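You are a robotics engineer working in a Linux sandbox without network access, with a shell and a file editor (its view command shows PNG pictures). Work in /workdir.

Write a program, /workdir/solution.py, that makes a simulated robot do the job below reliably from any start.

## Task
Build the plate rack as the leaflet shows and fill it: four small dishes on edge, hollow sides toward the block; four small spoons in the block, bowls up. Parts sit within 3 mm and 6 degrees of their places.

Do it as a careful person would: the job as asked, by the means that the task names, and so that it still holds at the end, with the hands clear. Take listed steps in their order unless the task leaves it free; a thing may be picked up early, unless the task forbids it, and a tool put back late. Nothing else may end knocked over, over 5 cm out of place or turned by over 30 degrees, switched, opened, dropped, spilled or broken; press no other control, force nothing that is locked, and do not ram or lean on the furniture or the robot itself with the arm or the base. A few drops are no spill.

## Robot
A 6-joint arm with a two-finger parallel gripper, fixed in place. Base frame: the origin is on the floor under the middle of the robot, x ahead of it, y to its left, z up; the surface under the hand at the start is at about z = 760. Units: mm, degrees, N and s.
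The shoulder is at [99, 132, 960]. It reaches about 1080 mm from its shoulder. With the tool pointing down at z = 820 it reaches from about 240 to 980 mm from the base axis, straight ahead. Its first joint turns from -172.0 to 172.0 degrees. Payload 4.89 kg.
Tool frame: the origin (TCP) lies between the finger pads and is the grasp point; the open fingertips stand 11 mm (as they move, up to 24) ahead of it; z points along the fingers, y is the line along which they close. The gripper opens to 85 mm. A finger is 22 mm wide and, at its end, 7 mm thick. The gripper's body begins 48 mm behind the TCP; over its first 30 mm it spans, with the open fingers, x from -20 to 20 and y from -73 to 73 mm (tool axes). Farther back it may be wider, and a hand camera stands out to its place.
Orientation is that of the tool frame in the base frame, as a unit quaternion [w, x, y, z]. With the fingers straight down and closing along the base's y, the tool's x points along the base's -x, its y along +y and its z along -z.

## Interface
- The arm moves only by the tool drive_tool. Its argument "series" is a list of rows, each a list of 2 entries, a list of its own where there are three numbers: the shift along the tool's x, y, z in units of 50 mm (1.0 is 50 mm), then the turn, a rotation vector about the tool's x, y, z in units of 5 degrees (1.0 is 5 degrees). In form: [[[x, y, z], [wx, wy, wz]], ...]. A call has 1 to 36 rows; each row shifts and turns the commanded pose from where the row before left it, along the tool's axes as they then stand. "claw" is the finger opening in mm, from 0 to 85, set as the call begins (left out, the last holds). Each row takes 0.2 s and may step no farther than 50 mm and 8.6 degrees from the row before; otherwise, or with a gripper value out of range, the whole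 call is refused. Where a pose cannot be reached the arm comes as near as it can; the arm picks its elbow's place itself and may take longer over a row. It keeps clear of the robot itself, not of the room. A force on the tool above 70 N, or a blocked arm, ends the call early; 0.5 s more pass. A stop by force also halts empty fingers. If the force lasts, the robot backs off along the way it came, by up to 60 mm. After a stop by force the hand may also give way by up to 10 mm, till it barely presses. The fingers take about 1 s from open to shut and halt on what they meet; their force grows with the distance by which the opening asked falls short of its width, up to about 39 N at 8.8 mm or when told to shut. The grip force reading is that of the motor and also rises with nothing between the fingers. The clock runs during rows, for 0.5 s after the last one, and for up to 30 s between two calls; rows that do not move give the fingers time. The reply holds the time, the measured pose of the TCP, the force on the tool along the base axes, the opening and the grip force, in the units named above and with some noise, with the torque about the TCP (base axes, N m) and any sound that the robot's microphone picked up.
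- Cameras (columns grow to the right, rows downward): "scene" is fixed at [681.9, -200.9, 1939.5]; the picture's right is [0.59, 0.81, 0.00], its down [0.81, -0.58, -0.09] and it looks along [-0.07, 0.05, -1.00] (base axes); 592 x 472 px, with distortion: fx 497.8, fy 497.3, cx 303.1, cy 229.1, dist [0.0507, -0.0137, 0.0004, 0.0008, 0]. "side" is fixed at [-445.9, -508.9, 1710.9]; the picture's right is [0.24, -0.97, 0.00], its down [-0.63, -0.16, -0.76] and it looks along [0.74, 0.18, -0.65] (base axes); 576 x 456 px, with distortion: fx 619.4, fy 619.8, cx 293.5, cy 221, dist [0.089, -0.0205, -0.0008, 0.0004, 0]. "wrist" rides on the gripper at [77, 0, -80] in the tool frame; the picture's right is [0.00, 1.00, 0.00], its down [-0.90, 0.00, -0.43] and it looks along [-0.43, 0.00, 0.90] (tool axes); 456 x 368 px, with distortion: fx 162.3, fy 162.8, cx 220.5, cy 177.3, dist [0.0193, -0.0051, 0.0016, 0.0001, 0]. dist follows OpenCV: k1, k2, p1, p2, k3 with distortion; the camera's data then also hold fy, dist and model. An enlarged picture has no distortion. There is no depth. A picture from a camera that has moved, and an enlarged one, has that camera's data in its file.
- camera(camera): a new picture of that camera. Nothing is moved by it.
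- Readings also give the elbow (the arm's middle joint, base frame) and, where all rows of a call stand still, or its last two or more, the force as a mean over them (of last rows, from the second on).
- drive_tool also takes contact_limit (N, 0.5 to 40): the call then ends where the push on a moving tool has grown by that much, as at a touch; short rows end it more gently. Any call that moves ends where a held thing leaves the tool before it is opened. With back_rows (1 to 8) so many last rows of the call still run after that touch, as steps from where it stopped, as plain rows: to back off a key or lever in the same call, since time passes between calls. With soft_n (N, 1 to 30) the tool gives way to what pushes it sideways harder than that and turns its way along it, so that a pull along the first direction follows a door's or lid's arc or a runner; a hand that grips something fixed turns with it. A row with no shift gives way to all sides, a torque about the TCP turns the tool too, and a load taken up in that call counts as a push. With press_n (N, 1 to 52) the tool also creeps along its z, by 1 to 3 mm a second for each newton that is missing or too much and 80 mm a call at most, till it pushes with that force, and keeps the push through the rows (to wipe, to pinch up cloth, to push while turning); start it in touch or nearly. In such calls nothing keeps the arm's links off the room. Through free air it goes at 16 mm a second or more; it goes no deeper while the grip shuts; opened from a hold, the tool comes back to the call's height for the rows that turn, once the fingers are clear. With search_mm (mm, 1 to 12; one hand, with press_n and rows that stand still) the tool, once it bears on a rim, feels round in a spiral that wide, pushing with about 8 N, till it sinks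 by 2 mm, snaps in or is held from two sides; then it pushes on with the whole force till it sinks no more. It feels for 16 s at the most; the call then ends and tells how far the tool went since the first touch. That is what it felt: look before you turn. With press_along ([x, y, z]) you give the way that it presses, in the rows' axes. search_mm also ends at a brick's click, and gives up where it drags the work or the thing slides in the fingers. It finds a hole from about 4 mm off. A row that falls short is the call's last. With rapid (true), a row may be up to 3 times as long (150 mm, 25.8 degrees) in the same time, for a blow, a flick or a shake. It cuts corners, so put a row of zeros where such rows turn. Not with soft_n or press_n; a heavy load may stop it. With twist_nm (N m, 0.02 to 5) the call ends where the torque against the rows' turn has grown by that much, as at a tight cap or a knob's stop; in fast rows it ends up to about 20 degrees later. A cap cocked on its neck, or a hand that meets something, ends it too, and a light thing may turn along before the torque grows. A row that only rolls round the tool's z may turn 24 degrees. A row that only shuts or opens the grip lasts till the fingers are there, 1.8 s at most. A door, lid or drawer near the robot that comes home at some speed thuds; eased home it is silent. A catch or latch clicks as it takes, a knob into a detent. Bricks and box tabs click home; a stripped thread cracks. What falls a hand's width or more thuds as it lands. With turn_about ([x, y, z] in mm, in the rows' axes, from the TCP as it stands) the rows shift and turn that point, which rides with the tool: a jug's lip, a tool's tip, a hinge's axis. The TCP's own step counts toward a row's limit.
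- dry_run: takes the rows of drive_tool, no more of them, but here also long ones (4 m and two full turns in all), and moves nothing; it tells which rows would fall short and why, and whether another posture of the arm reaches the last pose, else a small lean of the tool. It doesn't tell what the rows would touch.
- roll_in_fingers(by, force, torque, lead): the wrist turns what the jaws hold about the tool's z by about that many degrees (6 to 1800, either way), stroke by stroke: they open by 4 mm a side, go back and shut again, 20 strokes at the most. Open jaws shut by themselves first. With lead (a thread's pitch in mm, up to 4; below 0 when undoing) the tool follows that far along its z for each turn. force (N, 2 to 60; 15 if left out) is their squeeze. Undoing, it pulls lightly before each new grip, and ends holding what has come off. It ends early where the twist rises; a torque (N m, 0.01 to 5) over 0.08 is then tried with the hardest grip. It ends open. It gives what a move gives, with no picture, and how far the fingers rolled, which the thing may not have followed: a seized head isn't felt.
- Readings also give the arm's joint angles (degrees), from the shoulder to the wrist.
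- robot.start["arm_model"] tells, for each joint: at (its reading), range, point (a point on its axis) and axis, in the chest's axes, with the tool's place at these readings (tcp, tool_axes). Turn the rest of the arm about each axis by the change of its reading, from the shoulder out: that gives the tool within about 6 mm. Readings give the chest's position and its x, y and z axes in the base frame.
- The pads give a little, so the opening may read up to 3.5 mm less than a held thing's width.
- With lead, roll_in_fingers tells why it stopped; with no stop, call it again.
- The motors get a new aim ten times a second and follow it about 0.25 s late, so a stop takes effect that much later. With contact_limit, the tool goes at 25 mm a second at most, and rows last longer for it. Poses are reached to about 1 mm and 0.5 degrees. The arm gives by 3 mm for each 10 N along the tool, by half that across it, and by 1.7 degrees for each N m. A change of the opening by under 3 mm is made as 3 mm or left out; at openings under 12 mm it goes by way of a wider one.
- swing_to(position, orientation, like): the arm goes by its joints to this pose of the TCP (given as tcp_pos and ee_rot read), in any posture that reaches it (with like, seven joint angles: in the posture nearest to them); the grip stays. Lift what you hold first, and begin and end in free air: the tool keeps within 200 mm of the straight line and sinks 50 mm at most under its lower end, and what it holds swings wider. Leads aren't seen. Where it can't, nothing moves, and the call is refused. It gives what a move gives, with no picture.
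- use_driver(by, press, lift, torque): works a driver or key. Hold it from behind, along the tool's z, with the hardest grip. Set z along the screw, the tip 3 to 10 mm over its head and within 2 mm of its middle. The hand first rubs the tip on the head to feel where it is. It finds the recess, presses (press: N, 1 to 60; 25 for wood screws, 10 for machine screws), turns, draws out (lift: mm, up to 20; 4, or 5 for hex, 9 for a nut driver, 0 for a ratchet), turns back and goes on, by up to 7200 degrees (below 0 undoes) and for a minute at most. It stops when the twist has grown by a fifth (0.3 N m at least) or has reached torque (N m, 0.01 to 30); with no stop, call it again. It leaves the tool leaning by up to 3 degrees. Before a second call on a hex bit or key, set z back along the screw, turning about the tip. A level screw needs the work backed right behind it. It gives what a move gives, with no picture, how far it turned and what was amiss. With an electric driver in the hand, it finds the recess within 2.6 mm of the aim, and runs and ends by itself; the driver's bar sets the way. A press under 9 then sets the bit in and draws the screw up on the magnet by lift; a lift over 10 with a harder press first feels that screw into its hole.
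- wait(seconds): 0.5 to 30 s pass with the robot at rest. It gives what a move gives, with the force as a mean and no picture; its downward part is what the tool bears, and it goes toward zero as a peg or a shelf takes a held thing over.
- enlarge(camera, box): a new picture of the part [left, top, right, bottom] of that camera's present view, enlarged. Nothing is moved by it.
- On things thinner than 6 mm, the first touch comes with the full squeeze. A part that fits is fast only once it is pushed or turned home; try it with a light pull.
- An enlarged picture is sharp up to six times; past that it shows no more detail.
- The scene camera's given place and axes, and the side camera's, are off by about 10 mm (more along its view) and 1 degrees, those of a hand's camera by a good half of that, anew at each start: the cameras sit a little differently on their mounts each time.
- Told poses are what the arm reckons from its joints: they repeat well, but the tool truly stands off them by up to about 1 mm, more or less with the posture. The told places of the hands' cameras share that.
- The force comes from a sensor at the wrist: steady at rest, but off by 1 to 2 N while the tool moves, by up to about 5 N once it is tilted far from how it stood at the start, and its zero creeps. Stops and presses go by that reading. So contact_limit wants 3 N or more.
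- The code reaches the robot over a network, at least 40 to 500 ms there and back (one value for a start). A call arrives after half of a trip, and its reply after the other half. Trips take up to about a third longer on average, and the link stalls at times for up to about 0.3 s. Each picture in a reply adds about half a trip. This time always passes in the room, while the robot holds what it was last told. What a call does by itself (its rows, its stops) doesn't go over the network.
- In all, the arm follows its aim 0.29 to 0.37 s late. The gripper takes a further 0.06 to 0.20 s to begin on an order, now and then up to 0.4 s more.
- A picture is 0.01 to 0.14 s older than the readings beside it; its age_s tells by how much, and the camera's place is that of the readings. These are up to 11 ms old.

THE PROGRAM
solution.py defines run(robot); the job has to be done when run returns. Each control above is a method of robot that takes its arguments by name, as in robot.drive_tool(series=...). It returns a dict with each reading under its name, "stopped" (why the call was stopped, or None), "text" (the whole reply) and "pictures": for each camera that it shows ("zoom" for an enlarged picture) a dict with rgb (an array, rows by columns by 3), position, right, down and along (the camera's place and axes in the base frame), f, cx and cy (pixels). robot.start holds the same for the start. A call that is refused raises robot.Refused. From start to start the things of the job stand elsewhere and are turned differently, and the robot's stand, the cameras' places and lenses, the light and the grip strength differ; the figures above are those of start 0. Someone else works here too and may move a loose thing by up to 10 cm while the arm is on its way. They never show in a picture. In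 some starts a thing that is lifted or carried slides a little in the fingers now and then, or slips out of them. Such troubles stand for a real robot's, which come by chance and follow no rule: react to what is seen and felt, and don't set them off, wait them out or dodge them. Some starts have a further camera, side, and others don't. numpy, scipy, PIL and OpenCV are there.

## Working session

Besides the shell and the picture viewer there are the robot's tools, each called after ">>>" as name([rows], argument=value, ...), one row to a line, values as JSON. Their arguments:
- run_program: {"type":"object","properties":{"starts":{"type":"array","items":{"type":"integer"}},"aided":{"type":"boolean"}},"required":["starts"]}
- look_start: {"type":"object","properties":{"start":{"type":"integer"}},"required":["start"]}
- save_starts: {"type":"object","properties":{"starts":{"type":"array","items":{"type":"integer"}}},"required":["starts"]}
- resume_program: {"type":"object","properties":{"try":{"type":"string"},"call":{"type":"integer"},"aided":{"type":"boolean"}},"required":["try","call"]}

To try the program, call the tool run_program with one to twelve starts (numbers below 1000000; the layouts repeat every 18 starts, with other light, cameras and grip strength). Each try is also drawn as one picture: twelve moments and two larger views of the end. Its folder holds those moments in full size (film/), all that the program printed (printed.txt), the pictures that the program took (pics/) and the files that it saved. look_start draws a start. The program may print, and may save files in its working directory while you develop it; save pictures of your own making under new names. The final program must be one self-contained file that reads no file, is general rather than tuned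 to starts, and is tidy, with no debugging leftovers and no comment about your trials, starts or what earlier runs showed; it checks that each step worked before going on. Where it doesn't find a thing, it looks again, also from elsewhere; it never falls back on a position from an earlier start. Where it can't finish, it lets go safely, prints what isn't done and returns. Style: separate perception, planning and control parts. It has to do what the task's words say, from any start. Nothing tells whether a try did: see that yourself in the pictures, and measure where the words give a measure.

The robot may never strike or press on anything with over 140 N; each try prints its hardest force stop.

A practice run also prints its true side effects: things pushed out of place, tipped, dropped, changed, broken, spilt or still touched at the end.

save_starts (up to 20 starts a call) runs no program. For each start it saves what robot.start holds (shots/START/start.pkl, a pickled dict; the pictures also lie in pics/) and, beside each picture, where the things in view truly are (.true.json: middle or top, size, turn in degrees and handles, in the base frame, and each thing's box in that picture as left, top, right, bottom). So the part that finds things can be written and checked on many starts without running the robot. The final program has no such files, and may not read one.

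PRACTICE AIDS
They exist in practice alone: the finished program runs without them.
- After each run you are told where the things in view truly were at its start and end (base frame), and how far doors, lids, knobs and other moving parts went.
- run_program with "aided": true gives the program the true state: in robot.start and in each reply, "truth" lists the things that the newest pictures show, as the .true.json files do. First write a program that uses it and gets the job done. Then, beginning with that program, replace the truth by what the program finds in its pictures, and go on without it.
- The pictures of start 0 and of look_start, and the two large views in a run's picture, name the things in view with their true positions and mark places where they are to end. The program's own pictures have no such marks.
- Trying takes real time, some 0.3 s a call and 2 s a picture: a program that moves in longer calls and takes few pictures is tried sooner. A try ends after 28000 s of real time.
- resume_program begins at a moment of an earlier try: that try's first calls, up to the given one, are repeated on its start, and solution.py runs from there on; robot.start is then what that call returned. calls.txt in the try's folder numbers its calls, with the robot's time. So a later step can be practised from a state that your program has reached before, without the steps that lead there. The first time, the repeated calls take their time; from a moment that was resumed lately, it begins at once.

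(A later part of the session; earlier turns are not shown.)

```bash
cd /workdir && cat src/20_perception.py src/15_hand.py; cat dev/t61.py; cat dev/tools.py
```

```text
# ----------------------------------------------------------------------------------------
# Perception: cameras, and outlines fitted to the edges in their pictures
# ----------------------------------------------------------------------------------------


def sample(image, pixels):
    pixels = pixels.astype(np.float32)
    return cv2.remap(image, pixels[..., 0], pixels[..., 1], cv2.INTER_LINEAR, borderMode=cv2.BORDER_CONSTANT)


def gradients(rgb):
    """The slopes of brightness and colour along a picture's columns and rows."""
    light = np.sqrt(cv2.GaussianBlur(rgb.astype(np.float32), (0, 0), 0.8) + 4)
    mix = (2 * light - light.mean(2, keepdims=True)) / np.float32(np.sqrt(3))
    return [cv2.Sobel(mix, cv2.CV_32F, dx, 1 - dx, ksize=3) / 8 for dx in (1, 0)]


class View:
    """A picture with its camera's pose; one from the hand also knows the tool's pose and opening."""

    def __init__(self, picture, eye, tool=None, opening=None):
        self.rgb = np.ascontiguousarray(np.asarray(picture['rgb'])[..., :3])
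        self.eye, self.tool, self.opening = eye, tool, opening
        self.size = np.array(self.rgb.shape[1::-1])
        self.focal = np.array([picture['f'], picture.get('fy', picture['f'])])
        self.centre = np.array([picture['cx'], picture['cy']])
        self.lens = np.asarray(picture.get('dist', np.zeros(5)), float)

    @cached_property
    def slopes(self):
        return gradients(self.rgb)

    def project(self, points):
        local = apply(inverse(self.eye), points)
        flat = local[..., :2] / np.maximum(local[..., 2:], 1.0)
        if self.lens.any():
            k1, k2, p1, p2, k3 = self.lens
            x, y = flat[..., 0], flat[..., 1]
            square = np.minimum(x * x + y * y, 4.0)
            gain = 1 + square * (k1 + square * (k2 + square * k3))
            flat = np.stack([x * gain + 2 * p1 * x * y + p2 * (square + 2 * x * x),
                             y * gain + 2 * p2 * x * y + p1 * (square + 2 * y * y)], -1)
        return self.centre + self.focal * flat

    def on_plane(self, pixels, plane):
        """Where the pixels' rays meet the x-y plane of a pose."""
        flat = (np.atleast_2d(pixels) - self.centre) / self.focal
        if self.lens.any():
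            flat = cv2.undistortPoints(flat[:, None], np.eye(3), self.lens)[:, 0]
        rays = np.c_[flat, np.ones(len(flat))] @ self.eye[:3, :3].T
        lengths = (plane[:3, 3] - self.eye[:3, 3]) @ plane[:3, 2] / (rays @ plane[:3, 2])
        return self.eye[:3, 3] + rays * lengths[:, None]

    def shows(self, points):
        """Which points are in the picture and not behind the fingers."""
        pixels = self.project(points)
        shown = (pixels > 2).all(-1) & (pixels < self.size - 3).all(-1)
        shown &= unit(points - self.eye[:3, 3]) @ self.eye[:3, 2] > 0.3
        if self.opening is None:
            return shown
        local, eye = (apply(inverse(self.tool), p) for p in (points, self.eye[:3, 3]))
        for x in (13, 6, 0, -6, -12):
            share = (x - eye[0]) / np.minimum(local[..., 0] - eye[0], -1e-6)
            crossing = eye + share[..., None] * (local - eye)
            back = fingertip(self.opening) - crossing[..., 2]
            aside = np.abs(crossing[..., 1]) - self.opening / 2
            thickness = np.interp(back, [6, 8, 36, 42, 50], [9.5, 16, 18, 40, 70])
            shown &= ~((share < 1) & (back > -2) & (aside < thickness) & ((aside > -1.5) | (back > 36)))
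        return shown


def edge_strength(slopes, normals, floor=0.15):
    """From 0 to 1, how clearly the slopes run across an edge and not along it."""
    slope_x, slope_y = slopes
    x, y = normals[..., :1], normals[..., 1:]
    across = np.linalg.norm(slope_x * x + slope_y * y, axis=-1)
    along = np.linalg.norm(slope_y * x - slope_x * y, axis=-1)
    excess = np.maximum(across - along, 0)
    return 0.9 * excess ** 2 / (excess ** 2 + floor ** 2) + 0.1 * np.minimum(excess, 1)


def nearby_edges(view, rows, reach, keep=5):
    """For the shown rows of a placed outline: which they are, the way across them, and the
    offsets and strengths of the best edges along that way."""
    points, tangents, radii = rows[:, :3], rows[:, 3:6], rows[:, 6:]
    across = np.cross(tangents, unit(points - view.eye[:3, 3]))
    sines = np.linalg.norm(across, axis=1)
    across /= sines[:, None] + 1e-9
    shown = (sines > 0.12) & view.shows(points + across * radii) & view.shows(points - across * radii)
    points, tangents, radii, across = points[shown], tangents[shown], radii[shown], across[shown]
    if not shown.any():
        return shown, across, np.zeros((0, keep)), np.zeros((0, keep))
    pixels = view.project(points)
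    along = unit(view.project(points + 0.1 * tangents) - pixels)[:, None]
    normals = along[..., ::-1] * [1, -1]
    scales = ((view.project(points + 0.1 * across) - pixels) * normals[:, 0]).sum(1, keepdims=True) / 0.1
    step = min(0.7 / np.median(np.abs(scales)), reach / 3)
    offsets = np.arange(-np.ceil(reach / step) - 1, np.ceil(reach / step) + 2) * step

    def slopes(aside):
        spots = pixels[:, None] + (scales * (offsets + aside))[..., None] * normals
        return np.array([sum(sample(slope, spots + k * along) for k in (-2, 0, 2)) / 3 for slope in view.slopes])

    if radii.any():
        left, right = slopes(radii), slopes(-radii)
        profile = np.sqrt(edge_strength(left, normals) * edge_strength(right, normals))
        profile = np.minimum(profile, edge_strength((left - right) / 2, normals))
    else:
        profile = edge_strength(slopes(0), normals)
    before, here, after = profile[:, :-2], profile[:, 1:-1], profile[:, 2:]
    peaks = np.where((here > before) & (here >= after), here, 0)
    best = np.argsort(-peaks * (1 - 0.2 * np.abs(offsets[1:-1]) / reach), axis=1)[:, :keep]
    before, here, after, peaks = (np.take_along_axis(a, best, 1) for a in (before, here, after, peaks))
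    between = np.clip(0.5 * (before - after) / np.minimum(before - 2 * here + after, -1e-9), -0.5, 0.5)
    return shown, across, offsets[1:-1][best] + step * between, peaks


class Fit(NamedTuple):
    """A pose, how well the shown outline lies on edges there (0 to 1), and how much of it was shown."""
    pose: np.ndarray
    quality: float
    shown: int


def best_of(fits):
    return max(fits, key=lambda result: result.quality)


def fit(views, outline, guess, spread, reaches=(8, 3, 1.5), tolerance=0.5, about=None):
    """Moves an outline onto the pictures' edges.

    The spread tells how far the guess may be off, as three shifts and three turns in the axes
    of the pose 'about' (the guess itself if there is none).
    """
    about = guess if about is None else about
    own, lengthwise = inverse(about) @ guess, np.abs(outline[:, 3]) > 0.7
    outline = moved_outline(own, outline)
    basis = np.diag(np.asarray(spread, float))[np.asarray(spread) > 0]
    state, identity, chance = np.zeros(len(basis)), np.eye(len(basis)), np.random.default_rng(0)
    for reach in reaches:
        rows = moved_outline(about @ nudge(state @ basis), outline)
        motions = np.stack([apply(about @ nudge((state + 1e-3 * e) @ basis), outline[:, :3]) - rows[:, :3]
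                            for e in identity], -1) / 1e-3
        found = [nearby_edges(view, rows, reach) for view in views]
        slopes = np.concatenate([np.einsum('ni,nik->nk', across, motions[shown]) for shown, across, _, _ in found])
        offsets = np.concatenate([edges[2] for edges in found]) + (slopes @ state)[:, None]
        weights = np.concatenate([edges[3] for edges in found])
        if len(slopes) < 8 or weights.sum() < 1:
            return Fit(guess, 0.0, len(slopes))

        def support(states, width):
            return weights * np.exp(-0.5 * (((states @ slopes.T)[:, :, None] - offsets) / width) ** 2)

        def merit(states, width):
            return support(states, width).max(2).sum(1) - (states ** 2).sum(1)

        width, states = max(tolerance, reach / 10), state[None]
        if reach != reaches[-1]:
            picks = chance.choice(offsets.size, (500, len(basis)), p=(weights / weights.sum()).ravel())
            a, b = slopes[picks // offsets.shape[1]], offsets.ravel()[picks][..., None]
            drawn = np.linalg.solve(a.transpose(0, 2, 1) @ a + identity * width ** 2, a.transpose(0, 2, 1) @ b)
            states = np.r_[states, drawn[..., 0]]
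            states = states[np.argsort(-merit(states, 2 * width))[:24]]
        for soft in width * np.array([2, 1.5, 1, 1, 1, 1]):
            backing = support(states, soft)
            weight, offset = backing.max(2), offsets[np.arange(len(offsets)), backing.argmax(2)]
            normal = (slopes.T * weight[:, None]) @ slopes + 2 * soft ** 2 * identity
            states = np.linalg.solve(normal, ((weight * offset) @ slopes)[..., None])[..., 0]
        state = states[np.argmax(merit(states, width))]
    backing = support(state[None], width).max(2)[0]
    lengthwise = np.concatenate([lengthwise[edges[0]] for edges in found])
    shares = [backing[group].mean() for group in (lengthwise, ~lengthwise) if group.sum() >= 4]
    return Fit(about @ nudge(state @ basis) @ own, len(shares) / np.sum(1 / np.maximum(shares, 1e-6)), len(slopes))


# ----------------------------------------------------------------------------------------
# The hand, in the tool's axes
# ----------------------------------------------------------------------------------------

FINGER_WIDTH, FINGER_THICKNESS = 22, 7
EMPTY = 0.8     # fingers that shut further than this hold nothing
TOOL_DOWN = pose(np.diag([-1.0, 1.0, -1.0]))
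HAND_CAMERA = frame([77, 0, -80], [-0.4305, 0, 0.9026], EY)
PALM = np.r_[beads([0, 0, -262], [0, 0, -92], 8, 43),
             beads([0, -48, -66], [0, 48, -66], 7, 23),
             beads([0, -22, -38], [0, 22, -38], 3, 17),
             beads([45, 0, -118], [80, 0, -92], 2, 32)]


def fingertip(opening):
    """How far the fingertips stand ahead of the tool's origin: they swing on links."""
    return np.sqrt(57.5 ** 2 - (opening / 2 - 5.6) ** 2) - 32.9


def fingers(opening):
    return balls(corners([-5, 5], [-opening / 2 - 5, opening / 2 + 5], fingertip(opening) - np.arange(8, 50, 12)), 8.5)


def downhill(tool):
    """The way in which a held thing slides between the pads."""
    return unit(tool[2, 1] * tool[:3, 1] - UP + 1e-6 * tool[:3, 2])


def finger_corners(opening):
    outside = opening / 2 + FINGER_THICKNESS
    return corners([-FINGER_WIDTH / 2, FINGER_WIDTH / 2], [-outside, outside], [fingertip(opening)])
exec(open('/workdir/dev/tools.py').read().split("if __name__")[0])
import multiprocessing as mp
def pics(run):
    out=[]
    for f in sorted(glob.glob(f'/workdir/runs/{run}/pics/*zoom.json'),key=lambda f:int(os.path.basename(f).split('_')[0])):
        out.append((int(os.path.basename(f).split('_')[0]),f,json.load(open(f))))
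    return out
def view(p,mount=HAND_CAMERA,opening=85):
    d=dict(p[2],rgb=cv2.imread(p[1][:-4]+'png')[...,::-1]); tool=told_eye(d)@inverse(HAND_CAMERA)
    return View(d,tool@mount,tool,opening)
def mount_of(run):
    P=pics(run); v=view(P[0]); spot=v.on_plane(v.size/2,shift(0,0,780))[0]; base=sight_base(v,spot).pose
    s=[x for x in (sight_base(view(p),base[:3,3]) for p in P[1:6]) if x]; m,base,e=calibrate(s,base)
    near=[p for p in P[6:40] if np.linalg.norm(np.array(p[2]['position'])-apply(base,0.7*HOLES.mean(0)))<250][:5]
    s=[x for x in (sight_base(view(p,m),base[:3,3]) for p in near) if x]; m,base,e=calibrate(s,base)
    return m,base
def job(run):
    m,base=mount_of(run); out=[]
    for p in pics(run):
        if abs(p[2]['f']-216)>9: continue
        v=view(p,m,2.0); rs=[]
        for side in (1,-1):
            held=frame([0,-side,fingertip(2)+BRIM+0.5],-side*EY,-UP)
            w=View(dict(f=162.3,cx=220.5,cy=177.3,rgb=np.zeros((368,456,3),np.uint8)),v.eye)
            mid=w.project(DISH.hull(v.tool@held,25)); mid=(mid.min(0)+mid.max(0))/2
            rs.append((abs((v.size[0]/2-v.centre[0])/v.focal[0]-(mid[0]-220.5)/162.3),held))
        err,held=min(rs,key=lambda x:x[0])
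        if err>0.06: continue
        r=fit_held(v,DISH,v.tool@held,HANDLING[DISH].play)
        over=np.linalg.norm(apply(inverse(base),v.tool[:3,3])[:2]-[-60,0])<110
        out.append((run,p[0],over,r.quality,rotation_vector(inverse(v.tool@held)@r.pose)[2],held,m))
    return out
if __name__=='__main__':
    runs=sorted(os.path.basename(r) for r in glob.glob('/workdir/runs/05[04]_*'))
    with mp.Pool(2) as p: R=p.map(job,runs,1)
    pickle.dump(R,open('/tmp/dishloads.pkl','wb'))
    for o in R:
        if o: print(o[0][0],' '.join('%s%.2f'%('R' if x[2] else '',x[3]) for x in o))
import pickle,glob,json,sys,os,time
for f in sorted(glob.glob('/workdir/src/[0-9]*.py')): exec(compile(open(f).read(),f,'exec'))
np.set_printoptions(precision=2,suppress=True,linewidth=200)
U=unit([-1,-1,0]); V=unit([1,-1,0])
def load(path):
    if not path.endswith('.pkl'): path=f'/workdir/runs/{path}/log.pkl'
    out=[]
    for d in pickle.load(open(path,'rb')):
        v=View.__new__(View); v.__dict__.update(d); out.append(v)
    return out
def draw(v,items=None,scale=1,text=''):
    im=cv2.resize(v.rgb,None,fx=scale,fy=scale,interpolation=cv2.INTER_CUBIC)
    if items is None: items=[f[:2] for f in v.fits[-6:]]; text+=' '+' '.join('%.2f'%f[2] for f in v.fits[-6:])
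    for rows,T in items:
        P=apply(T,rows[:,:3]); side=unit(np.cross(rows[:,3:6]@T[:3,:3].T,P-v.eye[:3,3]))
        for sg in (1,-1):
            Q=P+sg*side*rows[:,6:7]
            for q,h in zip(v.project(Q),v.shows(Q)):
                if np.abs(q).max()<5000: cv2.circle(im,tuple(np.int32(np.round(((q+.5)*scale-.5)*16))),14,(0,255,0) if h else (255,0,0),-1,cv2.LINE_AA,4)
    cv2.putText(im,text,(3,14),0,.45,(255,255,0),1,cv2.LINE_AA)
    return im
def show(ims,path='/workdir/pics/a.png',cols=3):
    h=max(i.shape[0] for i in ims); w=max(i.shape[1] for i in ims); rows=-(-len(ims)//cols); W=np.zeros((rows*h,min(cols,len(ims))*w,3),np.uint8)
    for k,i in enumerate(ims): W[k//cols*h:k//cols*h+i.shape[0],k%cols*w:k%cols*w+i.shape[1]]=i
    cv2.imwrite(path,W[...,::-1])
KINDS={k.name:k for k in (BASE,LEAFLET,DIVIDER,BLOCK,DISH,SPOON)}
def unpack(x): k=KINDS[x[0]]; return Thing(k,x[1],None if x[2] is None else (LAID_OUT if x[2] else FALLEN)[k],x[3])
def state(run,n):
    c=pickle.load(open(f'/workdir/runs/{run}/checkpoints.pkl','rb'))[n]; e=Bench()
    e.table,e.base,e.leaflet,e.row,e.failed_grasps=c['table'],c['base'],c['leaflet'],c['row'],c['failed']
    c.setdefault('vacated',[]); e.built=[PLACES[i] for i in c['built']]; e.loose=[unpack(x) for x in c['loose']]; e.phantoms=[unpack(x) for x in c['phantoms']]; e.vacated=[unpack(x) for x in c['vacated']]
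    k=Kinematics.__new__(Kinematics); k.__dict__.update(c['kin']); k.stand=[Solid(*s) for s in k.stand]
    return e,k,c
if __name__=='__main__':
    L=load(sys.argv[1]); sc=float(sys.argv[2]); idx=[int(i) for i in sys.argv[3:]] or range(len(L))
    show([draw(L[i],None,sc,'%d t%.0f'%(i,L[i].clock)) for i in idx],cols=max(1,int(4.2/sc)))
```

```bash
cd /workdir && cat src/10_parts.py
```

```text
# ----------------------------------------------------------------------------------------
# The parts: their outlines, their bulk and their places on the rack
# ----------------------------------------------------------------------------------------
# An outline has one row for each spot on an edge: place, direction, and a wire's radius.


def polyline(points, step, radius=0.0, closed=False):
    points, rows = np.asarray(points, float), []
    for a, b in zip(points, np.roll(points, -1, 0) if closed else points[1:]):
        count = max(1, round(np.linalg.norm(b - a) / step))
        rows += [np.r_[a + (b - a) * (i + 0.5) / count, unit(b - a), radius] for i in range(count)]
    return np.array(rows)


def arc(centre, first, second, count, begin=0, end=360, radius=0.0):
    """Part of the ellipse with the half axes first and second."""
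    angles = np.radians(begin + (np.arange(count) + 0.5) / count * (end - begin))[:, None]
    cos, sin = np.cos(angles), np.sin(angles)
    return np.c_[centre + cos * first + sin * second, unit(cos * second - sin * first), np.full(count, radius)]


def rectangle(centre, half_x, half_y, step):
    signs = np.array([[-1, -1, 0], [1, -1, 0], [1, 1, 0], [-1, 1, 0]])
    return polyline(centre + signs * [half_x, half_y, 0], step, closed=True)


def moved_outline(a, rows):
    return np.c_[apply(a, rows[:, :3]), rows[:, 3:6] @ a[:3, :3].T, rows[:, 6]]


def balls(points, radius):
    return np.c_[points, np.full(len(points), float(radius))]


def beads(a, b, count, radius):
    return balls(np.linspace(a, b, count), radius)


def moved_balls(a, spheres):
    return np.c_[apply(a, spheres[:, :3]), spheres[:, 3]]


class Solid(NamedTuple):
    """A box, or a cylinder about z if it is a disc."""
    pose: np.ndarray
    half: tuple
    disc: bool = False


def distances(spheres, solids):
    """How far each ball is from the nearest solid."""
    if not solids:
        return np.full(len(spheres), np.inf)
    poses = np.array([solid.pose for solid in solids])
    half = np.array([solid.half for solid in solids], float)
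    discs = np.array([solid.disc for solid in solids])
    local = np.abs((spheres[:, :3] - poses[:, None, :3, 3]) @ poses[:, :3, :3])
    local[discs, :, 0] = np.hypot(local[discs, :, 0], local[discs, :, 1])
    local[discs, :, 1] = 0
    beyond = local - half[:, None]
    gaps = np.linalg.norm(np.maximum(beyond, 0), axis=2) + np.minimum(beyond.max(2), 0)
    return gaps.min(0) - spheres[:, 3]


class Kind:
    """A kind of thing: its outline, solids for when it stands, and balls for when it is carried."""

    def __init__(self, name, outline, solids, spheres=np.zeros((0, 4)), twin=None):
        self.name, self.outline, self.solids, self.balls = name, outline, solids, spheres
        self.twins = [np.eye(4)] if twin is None else [np.eye(4), turn(twin, 180)]
        self.middle = (outline[:, :3].min(0) + outline[:, :3].max(0)) / 2
        self.normal = np.linalg.svd(outline[:, :3] - outline[:, :3].mean(0), full_matrices=False)[2][2]

    def hull(self, where, margin=0.0):
        """The corners of a box round a thing of this kind."""
        points = self.outline[:, :3]
        return apply(where, corners(*zip(points.min(0) - margin, points.max(0) + margin)))

    def bulk(self, where):
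        return [solid._replace(pose=where @ solid.pose) for solid in self.solids]

    def lowest(self, where):
        return min(solid.pose[2, 3] - np.abs(solid.pose[2, :3]) @ solid.half for solid in self.bulk(where))


# The base: origin in the middle of its top, x toward the dowels.
BASE_HEIGHT, HOLE_Y, HOLE_RADIUS, HOLE_DEPTH = 20, 58, 3.2, 14
DOWEL_X, DOWEL_Y, DOWEL_HEIGHT, RIB_Y = 90, 35, 12, 36
DIVIDER_ROW = (-125, -95, -65, -35, -5)
HOLES = corners(DIVIDER_ROW, [-HOLE_Y, HOLE_Y], [0])
BASE = Kind('base', rectangle((0, 0, 0), 150, 75, 7), [Solid(shift(0, 0, -10), (150, 75, 10))]
            + [Solid(shift(DOWEL_X, y, 6), (4, 4, 6), True) for y in (-DOWEL_Y, DOWEL_Y)]
            + [Solid(shift(-65, y, 3.5), (74, 4, 3.5)) for y in (-RIB_Y, RIB_Y)], twin=UP)


def base_silhouette(eye):
    """The base's outline from an eye given in its axes: where a side shows, its lower edge."""
    rows = BASE.outline.copy()
    rows[((eye - rows[:, :3]) * np.cross(rows[:, 3:6], UP)).sum(1) > 0, 2] -= BASE_HEIGHT
    return rows


# A divider: origin in the middle of its top bar, x along the bar, legs down.
WIRE, LEG, CROSSBAR = 2.8, 127, 80.2
WIRES = np.r_[
    polyline([[-48, 0, 0], [48, 0, 0]], 5, WIRE),
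    polyline([[-54, 0, -CROSSBAR], [54, 0, -CROSSBAR]], 6, WIRE),
    polyline([[-58, 0, -11], [-58, 0, 5 - LEG]], 6, WIRE),
    polyline([[58, 0, -11], [58, 0, 5 - LEG]], 6, WIRE),
    arc([48, 0, -10], 10 * EX, 10 * UP, 3, 0, 90, WIRE),
    arc([-48, 0, -10], 10 * EX, 10 * UP, 3, 90, 180, WIRE)]
DIVIDER = Kind('divider', WIRES, [Solid(shift(0, 0, -62), (61, 3, 65))],
               balls(np.r_[WIRES[::2, :3], corners([-58, 58], [0], [4 - LEG])], 4), UP)
SOCKETS = Solid(shift(0, 0, -118), (70, 18, 10))

# The block: origin in the middle of its top, x along its row of slots.
BLOCK_HEIGHT, SLOT_DEPTH = 60, 44
SLOT_ROW = (-45, -15, 15, 45)
BLOCK = Kind('block', np.concatenate(
    [rectangle((0, 0, 0), 60, 20, 4)] + [rectangle((x, 0, 0), 2.5, 6.3, 3) for x in SLOT_ROW]),
    [Solid(shift(0, 0, -30), (60, 20, 30))],
    balls(corners([-52, -26, 0, 26, 52], [-12, 12], [-8, -30, -52]), 12), UP)

# A dish: origin in the middle of its rim, z out of the hollow.
RIM, BRIM, FLOOR, DISH_HEIGHT = 70.5, 58.5, 51, 18
DISH = Kind('dish', arc([0, 0, -0.7], 69.8 * EX, 69.8 * EY, 90),
            [Solid(shift(0, 0, -9), (RIM, RIM, 9), True)],
            np.r_[balls(arc([0, 0, -2], 66 * EX, 66 * EY, 20)[:, :3], 6),
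                  balls(arc([0, 0, -10], 44 * EX, 44 * EY, 12)[:, :3], 10)])


def dish_profile(eye):
    """What shows of a dish from an eye in its rim's plane, given in its axes: its wall's sides and its floor."""
    facing, half = bearing(eye), np.degrees(np.arccos(BRIM / np.hypot(*eye[:2])))
    walls = [polyline([BRIM * heading(degrees) - 1.5 * UP, FLOOR * heading(degrees) - DISH_HEIGHT * UP], 1.5)[1:-1]
             for degrees in (facing - half, facing + half)]
    floor = arc(-DISH_HEIGHT * UP, FLOOR * EX, FLOOR * EY, 24, facing - half + 12, facing + half - 12)
    return np.concatenate(walls + [floor])


# A spoon: origin in its middle, x toward the bowl, z across its flat.
SPOON_END, BOWL = 68, ([47.7, 0, 1.1], 20.4 * EX, 13.1 * EY)
SPOON = Kind('spoon', np.concatenate(
    [polyline([[30, 3.5 * s, 1], [-12, 5.5 * s, 1], [-65.5, 5.5 * s, 1], [-68, 3.5 * s, 1], [-68, 0, 1]], 3)
     for s in (1, -1)] + [arc(*BOWL, 28, -155, 155)]),
    [Solid(shift(-19, 0, 0), (49, 5.5, 1.5)), Solid(shift(48.5, 0, 0), (19.5, 13, 3))],
    np.r_[balls(corners(range(-63, 40, 14), [0], [0]), 6), balls(corners([42, 56], [0], [0]), 13)], EX)

# What shows of a spoon between the fingers: the handle's two ends and the shoulders of the bowl.
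HELD_SPOON = np.concatenate(
    [polyline(np.multiply(points, [1, side, 1]), step) for side in (1, -1) for points, step in (
        ([[-36, 5.5, 1], [-65.5, 5.5, 1]], 2), ([[-68, 3.5, 1], [-68, 0, 1]], 0.8),
        ([[10, 4.45, 1], [26, 3.7, 1]], 2), ([[30, 2.5, 1], [30, 0, 1]], 0.8))]
    + [arc(*BOWL, 4, *ends) for ends in ((143, 160), (-160, -143))])

STEEL = (DIVIDER, DISH, SPOON)

# The leaflet on its stand: origin in the middle of its foot, x to its right, y toward its back.
# Its outline is the boldest of its print: the base in the plan view and in the six pictures.
SHEET, LEAFLET_HEIGHT = turn(EX, 60), 266
PICTURED_BASES = ((-138.5, 171, 1), (-38, 150.5, 1), (63, 158, 1), (163.5, 149.5, 1), (-139, 25, 1), (-7.5, 19, 1.5))
LEAFLET = Kind('leaflet', moved_outline(SHEET, np.concatenate(
    [rectangle((126, 70.3, 0), 25.8, 51.6, 6)]
    + [polyline([x, y, 0] + size * np.array([[-57.7, 33, 0], [0, 0, 0], [33.5, 14.2, 0]]), 6)
       for x, y, size in PICTURED_BASES])),
    [Solid(SHEET @ shift(0, 154, -3), (214, 154, 6)), Solid(shift(0, 170, 110), (210, 40, 110))])


class Place:
    """Where on the base the leaflet wants a part, and the height below which it is hidden there."""

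    def __init__(self, kind, where, sunk=0):
        self.kind, self.pose, self.sunk = kind, where, sunk


# The leaflet's steps, in their order.
STEPS = [
    [Place(DIVIDER, frame([x, 0, LEG - HOLE_DEPTH], UP, EY)) for x in DIVIDER_ROW],
    [Place(BLOCK, frame([DOWEL_X, 0, BLOCK_HEIGHT], UP, EY))],
    [Place(DISH, frame([x + 22.7, 0, RIM], EX, UP)) for x in DIVIDER_ROW[-2::-1]],
    [Place(SPOON, frame([DOWEL_X, y, BLOCK_HEIGHT - SLOT_DEPTH + SPOON_END], EY, UP), BLOCK_HEIGHT) for y in SLOT_ROW]]
PLACES = [place for step in STEPS for place in step]


def above(height, where, rows):
    """The rows of an outline that lie above a height when it has that pose."""
    return rows[apply(where, rows[:, :3])[:, 2] > height]


def rack_outline(built, eye):
    """What shows well of the rack from an eye given in the base's axes: base, free holes and block."""
    parts = [base_silhouette(eye)]
    for place in STEPS[0]:
        if place not in built:
            parts += [arc([place.pose[0, 3], y, 0], HOLE_RADIUS * EX, HOLE_RADIUS * EY, 8) for y in (-HOLE_Y, HOLE_Y)]
    return np.concatenate(parts + [moved_outline(place.pose, BLOCK.outline) for place in built if place.kind is BLOCK])
```

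```bash
cd /workdir && cat src/22_search.py
```

```text
class Survey:
    """Pictures laid onto level planes round a spot, where outlines are sought at any place and turn.

    A crisp survey keeps only the crests of the edges.
    """

    CELL = 2.5

    def __init__(self, views, centre, radius, crisp=False):
        self.views, self.crisp, self.spectra = views, crisp, {}
        self.count = fft.next_fast_len(int(2 * radius / self.CELL))
        self.corner = np.asarray(centre[:2], float) - self.count * self.CELL / 2

    def edges(self, rgb):
        """The edges of a picture, as complex numbers with twice their direction."""
        slope_x, slope_y = gradients(rgb)
        field = (slope_x + 1j * slope_y) ** 2 @ np.ones(3, np.float32)
        power = np.abs(field)
        if not self.crisp:
            return field / (power + 0.03)
        crest = np.maximum(np.sqrt(power) - cv2.GaussianBlur(np.sqrt(power), (0, 0), 1.5), 0)
        return field / (power + 1e-9) * crest / (crest + 0.02)

    def spectrum(self, height):
        """The transform of the edges on one plane."""
        if height not in self.spectra:
            few = self.count // 6
            steps = ((np.arange(few) + 0.5) * self.count / few - 0.5) * self.CELL
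            x, y = np.meshgrid(self.corner[0] + steps, self.corner[1] + steps)
            points = np.dstack([x, y, np.full_like(x, height)])
            total, cover = np.zeros((self.count, self.count), np.complex64), 0.15
            for view in self.views:
                weight = view.shows(points) * unit(view.eye[:3, 3] - points)[..., 2] ** 3
                if weight.any():
                    pixels = cv2.resize(view.project(points).astype(np.float32), total.shape)
                    weight = cv2.resize(weight.astype(np.float32), total.shape)
                    total += weight * self.edges(sample(view.rgb, pixels))
                    cover += weight
            self.spectra[height] = fft.fft2(total / cover)
        return self.spectra[height]

    def candidates(self, outline, rest, turns, count):
        """The likeliest poses of an outline that lies as 'rest' tells, turned about the vertical, with their scores.

        Edges that run on beyond the outline's ends count against it.
        """
        rows = moved_outline(rest, outline)
        rows = rows[np.abs(rows[:, 5]) < 0.95]
        heights = np.round(rest[2, 3] / 4) * 4 + np.round((rows[:, 2] - rest[2, 3]) / 12) * 12
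        length, best, best_turn = np.ptp(rows[:, 0]) + 8, -np.inf, 0
        for degrees in turns:
            product = 0
            for height in np.unique(heights):
                template = np.zeros((self.count, self.count), np.complex64)
                for offset, weight in ((0, 1), (length, -0.25), (-length, -0.25)):
                    layer = moved_outline(turn(UP, degrees) @ shift(offset, 0, 0), rows[heights == height])
                    cells = np.round(layer[:, :2] / self.CELL).astype(int) % self.count
                    np.add.at(template, (cells[:, 1], cells[:, 0]), weight * (layer[:, 4] - 1j * layer[:, 3]) ** 2)
                product = product + self.spectrum(height) * fft.fft2(template).conj()
            score = fft.ifft2(product).real / (rows[:, 3:5] ** 2).sum()
            best, best_turn = np.maximum(best, score), np.where(score > best, degrees, best_turn)
        peaks = np.argwhere(best == ndimage.maximum_filter(best, 9))
        peaks = peaks[np.argsort(-best[tuple(peaks.T)])[:count]]
        return [(best[row, column], shift(*self.corner + self.CELL * np.array([column, row]), 0)
                 @ turn(UP, best_turn[row, column]) @ rest) for row, column in peaks]


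class Lie(NamedTuple):
    """A way to lie on the table: the poses above it, the turns to try, how loosely such a pose holds,
    and the least quality of a true fit."""
    poses: list
    turns: range
    spread: tuple
    least: float


def toppled(*entries):
    """The poses of a divider whose top bar and leg tips are at these heights."""
    return [shift(0, 0, bar) @ turn(EX, np.degrees(np.arccos((bar - tips) / LEG))) for bar, tips in entries]


def slanted(*entries):
    """Poses at these heights, with their x axes sloping by these angles."""
    return [shift(0, 0, height) @ turn(EY, degrees) for height, degrees in entries]


LAID_OUT = {
    BASE: Lie([shift(0, 0, BASE_HEIGHT)], range(0, 180, 3), (4, 4, 0, 0, 0, 2), 0.45),
    LEAFLET: Lie([np.eye(4)], range(0, 360, 3), (5, 5, 0, 0, 0, 2), 0.36),
    BLOCK: Lie([shift(0, 0, 64)], range(0, 180, 5), (4, 4, 4, 4, 4, 3), 0.52),
    DISH: Lie([shift(0, 0, 25)], range(1), (8, 8, 4, 6, 6, 0), 0.48),
    SPOON: Lie([shift(0, 0, 19)], range(0, 360, 5), (4, 3, 3, 0, 2, 3), 0.55),
    DIVIDER: Lie([shift(0, 0, 134)], range(0, 180, 5), (4, 4, 3, 3, 1, 2), 0.35)}
FALLEN = {
    DIVIDER: Lie(toppled((4, 4), (16, 16), (28, 28), (28, 4), (4, 28), (52, 14), (76, 14), (100, 14),
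                         (124, 14), (139, 18)),
                 range(0, 360, 6), (5, 8, 5, 6, 3, 6), 0.42),
    BLOCK: Lie(slanted((62, 0), (72, 0), (82, 0), (92, 0), (74, 12), (88, 12)),
               range(0, 360, 6), (4, 4, 5, 8, 5, 3), 0.5),
    DISH: Lie(slanted((18, 0), (28, 0), (40, 0), (152, 0), (30, 10), (38, 20), (48, 35), (62, 55), (72, 75), (150, 20)),
              range(0, 360, 15), (8, 8, 6, 8, 8, 0), 0.48),
    SPOON: Lie(slanted((3, 0), (11, 0), (21, 0), (30, 0), (82, 0), (11, 8), (23, 8), (21, 16), (40, 32), (60, 55),
                       (11, -8), (23, -8), (21, -16), (40, -32), (60, -55)),
               range(0, 360, 5), (4, 3, 5, 10, 5, 3), 0.52)}
LEANING = Lie([], range(0), (2, 2, 1.5, 1.5, 1, 2), 0.39)   # a divider that leans on a standing one

SURE = 1.0  # the quality of a thing that was laid down or seen on the rack


class Thing:
    """A thing of some kind in a pose; if it was found in pictures, how it lies and how good the fit was."""

    def __init__(self, kind, where, lie=None, quality=0.0):
        self.kind, self.pose, self.lie, self.quality = kind, where, lie, quality

    @property
    def points(self):
        return apply(self.pose, self.kind.outline[:, :3])

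    @property
    def fallen(self):
        return self.lie is not LAID_OUT[self.kind]

    def overlaps(self, other):
        """Tells whether another thing of its kind has most of its edges in common with it."""
        return other.kind is self.kind and np.median(cdist(self.points, other.points).min(1)) < 6

    def clashes(self, others):
        """Tells whether it shares so much of its edges or of its room with other things that it can't be real."""
        points, akin = self.points, [other.points for other in others if other.kind is self.kind]
        if akin and np.mean(cdist(points, np.concatenate(akin)).min(1) < 6) > 0.25:
            return True
        points = np.r_[points[::3], apply(self.pose, self.kind.balls[:, :3])]
        return np.mean(distances(balls(points, 0), bulk_of(others)) < -5) > 0.05


def bulk_of(things):
    return [solid for thing in things for solid in thing.kind.bulk(thing.pose)]


def edge_on(view, kind, where):
    """Tells whether a view shows a thing so nearly edge on that any long edge fits it."""
    return abs(unit(apply(inverse(where), view.eye[:3, 3]) - kind.middle) @ kind.normal) < 0.11


def examine(views, kind, lie, guess):
    """The thing that far views show near a guess."""
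    points = apply(guess, kind.outline[:, :3])
    views = [view for view in views if view.shows(points).mean() > 0.3 and not edge_on(view, kind, guess)]
    if len(views) < 2:
        return Thing(kind, guess, lie)
    result = fit(views, kind.outline, guess, lie.spread, (2 * lie.spread[0] + 2, 5, 3), 1.2)
    return Thing(kind, result.pose, lie, result.quality / (1 + 0.3 * len(points) / max(result.shown, 1)))


def greyness(views, points):
    """From 0 to 1, how free of colour the views are at the points: steel is, wood and boards are not."""
    samples = [sample(view.rgb, view.project(points)[None])[0, view.shows(points)] for view in views]
    colours = np.concatenate(samples) + 10.0
    return np.sum(colours.min(1) / colours.max(1)) / max(len(colours), 1)


def find(survey, kind, lie, table, count, others=()):
    """The things of a kind that lie in that way in a survey, beside the others that are known, the surest first."""
    guesses = [entry for rest in lie.poses
               for entry in survey.candidates(kind.outline, shift(0, 0, table) @ rest, lie.turns, 2 * count)]
    if kind in STEEL:
        guesses = [(score * greyness(survey.views, apply(guess, kind.balls[:, :3])), guess) for score, guess in guesses]
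    guesses.sort(key=lambda entry: -entry[0])
    free = (guess for _, guess in guesses if not Thing(kind, guess).clashes(others))
    things = [examine(survey.views, kind, lie, guess) for guess in itertools.islice(free, count + 2 * len(lie.poses))]
    return sorted((thing for thing in things if thing.quality > lie.least), key=lambda thing: -thing.quality)


def measure(views, thing):
    """The best fit of a thing in near views, from its pose and from those that are easily taken for it."""
    guesses = [thing.pose]
    if thing.kind is DIVIDER and thing.pose[2, 2] < 0.5:
        guesses.append(thing.pose @ turn_at([0, 0, -CROSSBAR / 2], EX, 180))
    if thing.kind is SPOON and thing.fallen:
        guesses += [thing.pose @ turn(EX, degrees) for degrees in (-60, -30, 30, 60, 90)]
    result = best_of(fit(views, thing.kind.outline, guess, thing.lie.spread) for guess in guesses)
    return fit(views, thing.kind.outline, result.pose, thing.lie.spread) if thing.fallen else result


def fit_rack(views, base, built):
    """The base near the pose that it had."""
    outline = rack_outline(built, apply(inverse(base), np.mean([view.eye[:3, 3] for view in views], axis=0)))
    return fit(views, outline, base, (3, 3, 0, 0, 0, 1))


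def held_outline(kind, where, view):
    """What a view shows of a thing in the fingers."""
    if kind is DISH:
        return dish_profile(apply(inverse(where), view.eye[:3, 3]))
    return HELD_SPOON if kind is SPOON else kind.outline


def fit_held(view, kind, where, play):
    """The pose of a thing in the fingers: near where it sat, slid along where that shows, or else turned."""
    pads = apply(inverse(where) @ view.tool, [[0, 0, fingertip(0) - 6]])
    about, play = where @ shift(kind.outline[cdist(pads, kind.outline[:, :3]).argmin(), :3]), np.array(play)

    def attempt(slip, spread=play, reaches=(8, 3, 1.5)):
        guess = about @ nudge(slip) @ inverse(about) @ where
        result = fit([view], held_outline(kind, guess, view), guess, spread, reaches, about=about)
        return result._replace(quality=0.0) if kind is DIVIDER and edge_on(view, kind, result.pose) else result

    def improved(best, others, margin):
        others = [other._replace(quality=other.quality * np.sqrt(min(other.shown / max(best.shown, 1), 1)))
                  for other in others]
        return best_of([best] + [other for other in others if other.quality > max(best.quality + margin, 0.4)])

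    ways = {BLOCK: [-UP], SPOON: [EX, -EX]}.get(kind, [])
    slides = [np.r_[length * way, 0, 0, 0] for way in ways for length in (4, 8, 12)]
    best = improved(attempt(np.zeros(6)), map(attempt, slides), 0.1)
    for turns, looseness, reaches in ((range(-16, 17, 4), 1, (8, 3, 1.5)), (range(-48, 49, 12), 3, (20, 8, 3, 1.5))):
        if best.quality < 0.45:
            spread = play * np.where(play > 0.6, looseness, 1)
            slips = [np.eye(6)[axis] * degrees for axis in (3, 4, 5) if play[axis] > 1.5 for degrees in turns]
            best = improved(best, (attempt(slip, spread, reaches) for slip in slips), 0.15)
    return best


STANDING = {DIVIDER: 0.26, BLOCK: 0.35, DISH: 0.41, SPOON: 0.33}   # the least quality of a true fit on the rack


def fit_standing(views, place, base):
    """A part in its place on the rack, where it may lean a little; a dish leans back on a divider."""
    where, kind, spread = base @ place.pose, place.kind, (1.5, 1.5, 1.5, 2.5, 2.5, 2)
    foot = pose(base[:3, :3], [*where[:2, 3], base[2, 3] + place.sunk])
    if kind is DISH:
        where, spread = where @ turn_at([-RIM, 0, 0], EY, 4), (1.5, 1.5, 1, 0, 1, 1)
    rows = above(base[2, 3] + (RIM if kind is DISH else place.sunk), where, kind.outline)
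    return fit(views, rows, where, spread, (9, 4, 1.5), about=foot)


def fit_leaning(views, support, table):
    """A divider that leans on a standing one.  Its legs stand beside the sockets, so it is the higher of the two."""
    foot, fits = frame([*apply(support, -LEG * UP)[:2], table + BASE_HEIGHT], UP, support[:3, 0]), []
    for degrees in (-21, -13, -5, 5, 13, 21):
        about = foot @ shift(0, LEG * np.sin(np.radians(degrees)) - 2 * np.sign(degrees), 0)
        result = fit(views, WIRES, about @ turn(EX, degrees) @ shift(0, 0, LEG), (5, 5, 1.5, 3, 1.5, 4), about=about)
        raised = apply(result.pose, -LEG * UP)[2] > foot[2, 3] - HOLE_DEPTH / 2
        fits.append(result._replace(quality=result.quality * raised))
    return best_of(fits)


class Sighting(NamedTuple):
    """The bare base in a picture: its pose, the holes that show, and their middles in that picture."""
    view: View
    pose: np.ndarray
    holes: np.ndarray
    pixels: np.ndarray


def sight_base(view, spot):
    """Seeks the pattern of the base's holes among the dark dots on the level plane round a spot."""
    reach = 330
    origin = spot - [reach, reach, 0]
    cells = np.dstack([*np.meshgrid(*[np.arange(2 * reach)] * 2), np.zeros((2 * reach, 2 * reach))])
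    flat = sample(view.rgb, view.project(origin + cells))
    ground = cv2.medianBlur(flat, 21).astype(np.float32) + 1
    wood = (ground[..., 0] > 1.5 * ground[..., 2]).astype(np.float32)
    dark = wood * np.maximum(1 - flat[..., 0] / ground[..., 0], 0)
    dots = cv2.GaussianBlur(dark, (0, 0), 2) - cv2.GaussianBlur(dark, (0, 0), 4)
    peaks = (dots == ndimage.maximum_filter(dots, 13)) & (dots > 0.03)
    spots = cells[peaks] @ [1, 1j, 0]
    first, second = np.nonzero(np.abs(np.abs(spots - spots[:, None]) / (2 * HOLE_Y) - 1) < 0.06)
    if not 0 < len(first) < 30000:
        return None
    factors = (spots[second] - spots[first]) / (2j * HOLE_Y)
    origins = (spots[first] + spots[second]) / 2 - factors * DIVIDER_ROW[2]

    def read(image, points):
        places = origins[:, None] + factors[:, None] * (points @ [1, 1j, 0])
        return ndimage.map_coordinates(image, [places.imag, places.real], order=1), places

    hits, places = read(np.exp(-(ndimage.distance_transform_edt(~peaks) / 5) ** 2), HOLES)
    wooden = read(wood, corners([-125, -80, -35, 40, 90, 135], [-20, 20], [0]))[0].mean(1)
    best = np.argmax(hits.mean(1) + 0.4 * wooden)
    seen = hits[best] > 0.4
    if seen.sum() < 9 or wooden[best] < 0.6:
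        return None
    middles = np.array([dot_middle(dark, [place.real, place.imag]) for place in places[best, seen]])
    where = frame(origin + [origins[best].real, origins[best].imag, 0], UP, [factors[best].real, factors[best].imag, 0])
    return Sighting(view, where, HOLES[seen], view.project(origin + np.c_[middles, np.zeros(len(middles))]))


def dot_middle(dark, middle):
    offsets = np.dstack(np.meshgrid(*[np.linspace(-8, 8, 33)] * 2))
    for radius in (8, 6, 5, 5):
        patch = sample(dark, middle + offsets) * (np.linalg.norm(offsets, axis=2) < radius)
        weight = np.clip(patch / (patch.max() + 1e-9), 0.25, 0.65) - 0.25
        middle = middle + np.einsum('ij,ijk->k', weight, offsets) / (weight.sum() + 1e-9)
    return middle


def calibrate(sightings, base):
    """The camera's mount and the base's pose that explain the holes in several views, and the error left."""
    def poses(state):
        return HAND_CAMERA @ nudge(state[:6]), base @ nudge([*state[6:9], 0, 0, state[9]])

    def errors(state):
        mount, where = poses(state)
        parts = [state[:6] / [30, 30, 30, 5, 5, 5], state[8:9] / 3]
        for view, _, holes, pixels in sightings:
            view.eye = view.tool @ mount
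            distance = np.linalg.norm(view.eye[:3, 3] - apply(where, holes.mean(0)))
            parts.append(((view.project(apply(where, holes)) - pixels) * distance / view.focal).ravel())
        return np.concatenate(parts)

    state = least_squares(errors, least_squares(errors, np.zeros(10)).x, loss='soft_l1', f_scale=0.3).x
    return *poses(state), np.percentile(np.abs(errors(state)), 90)
```

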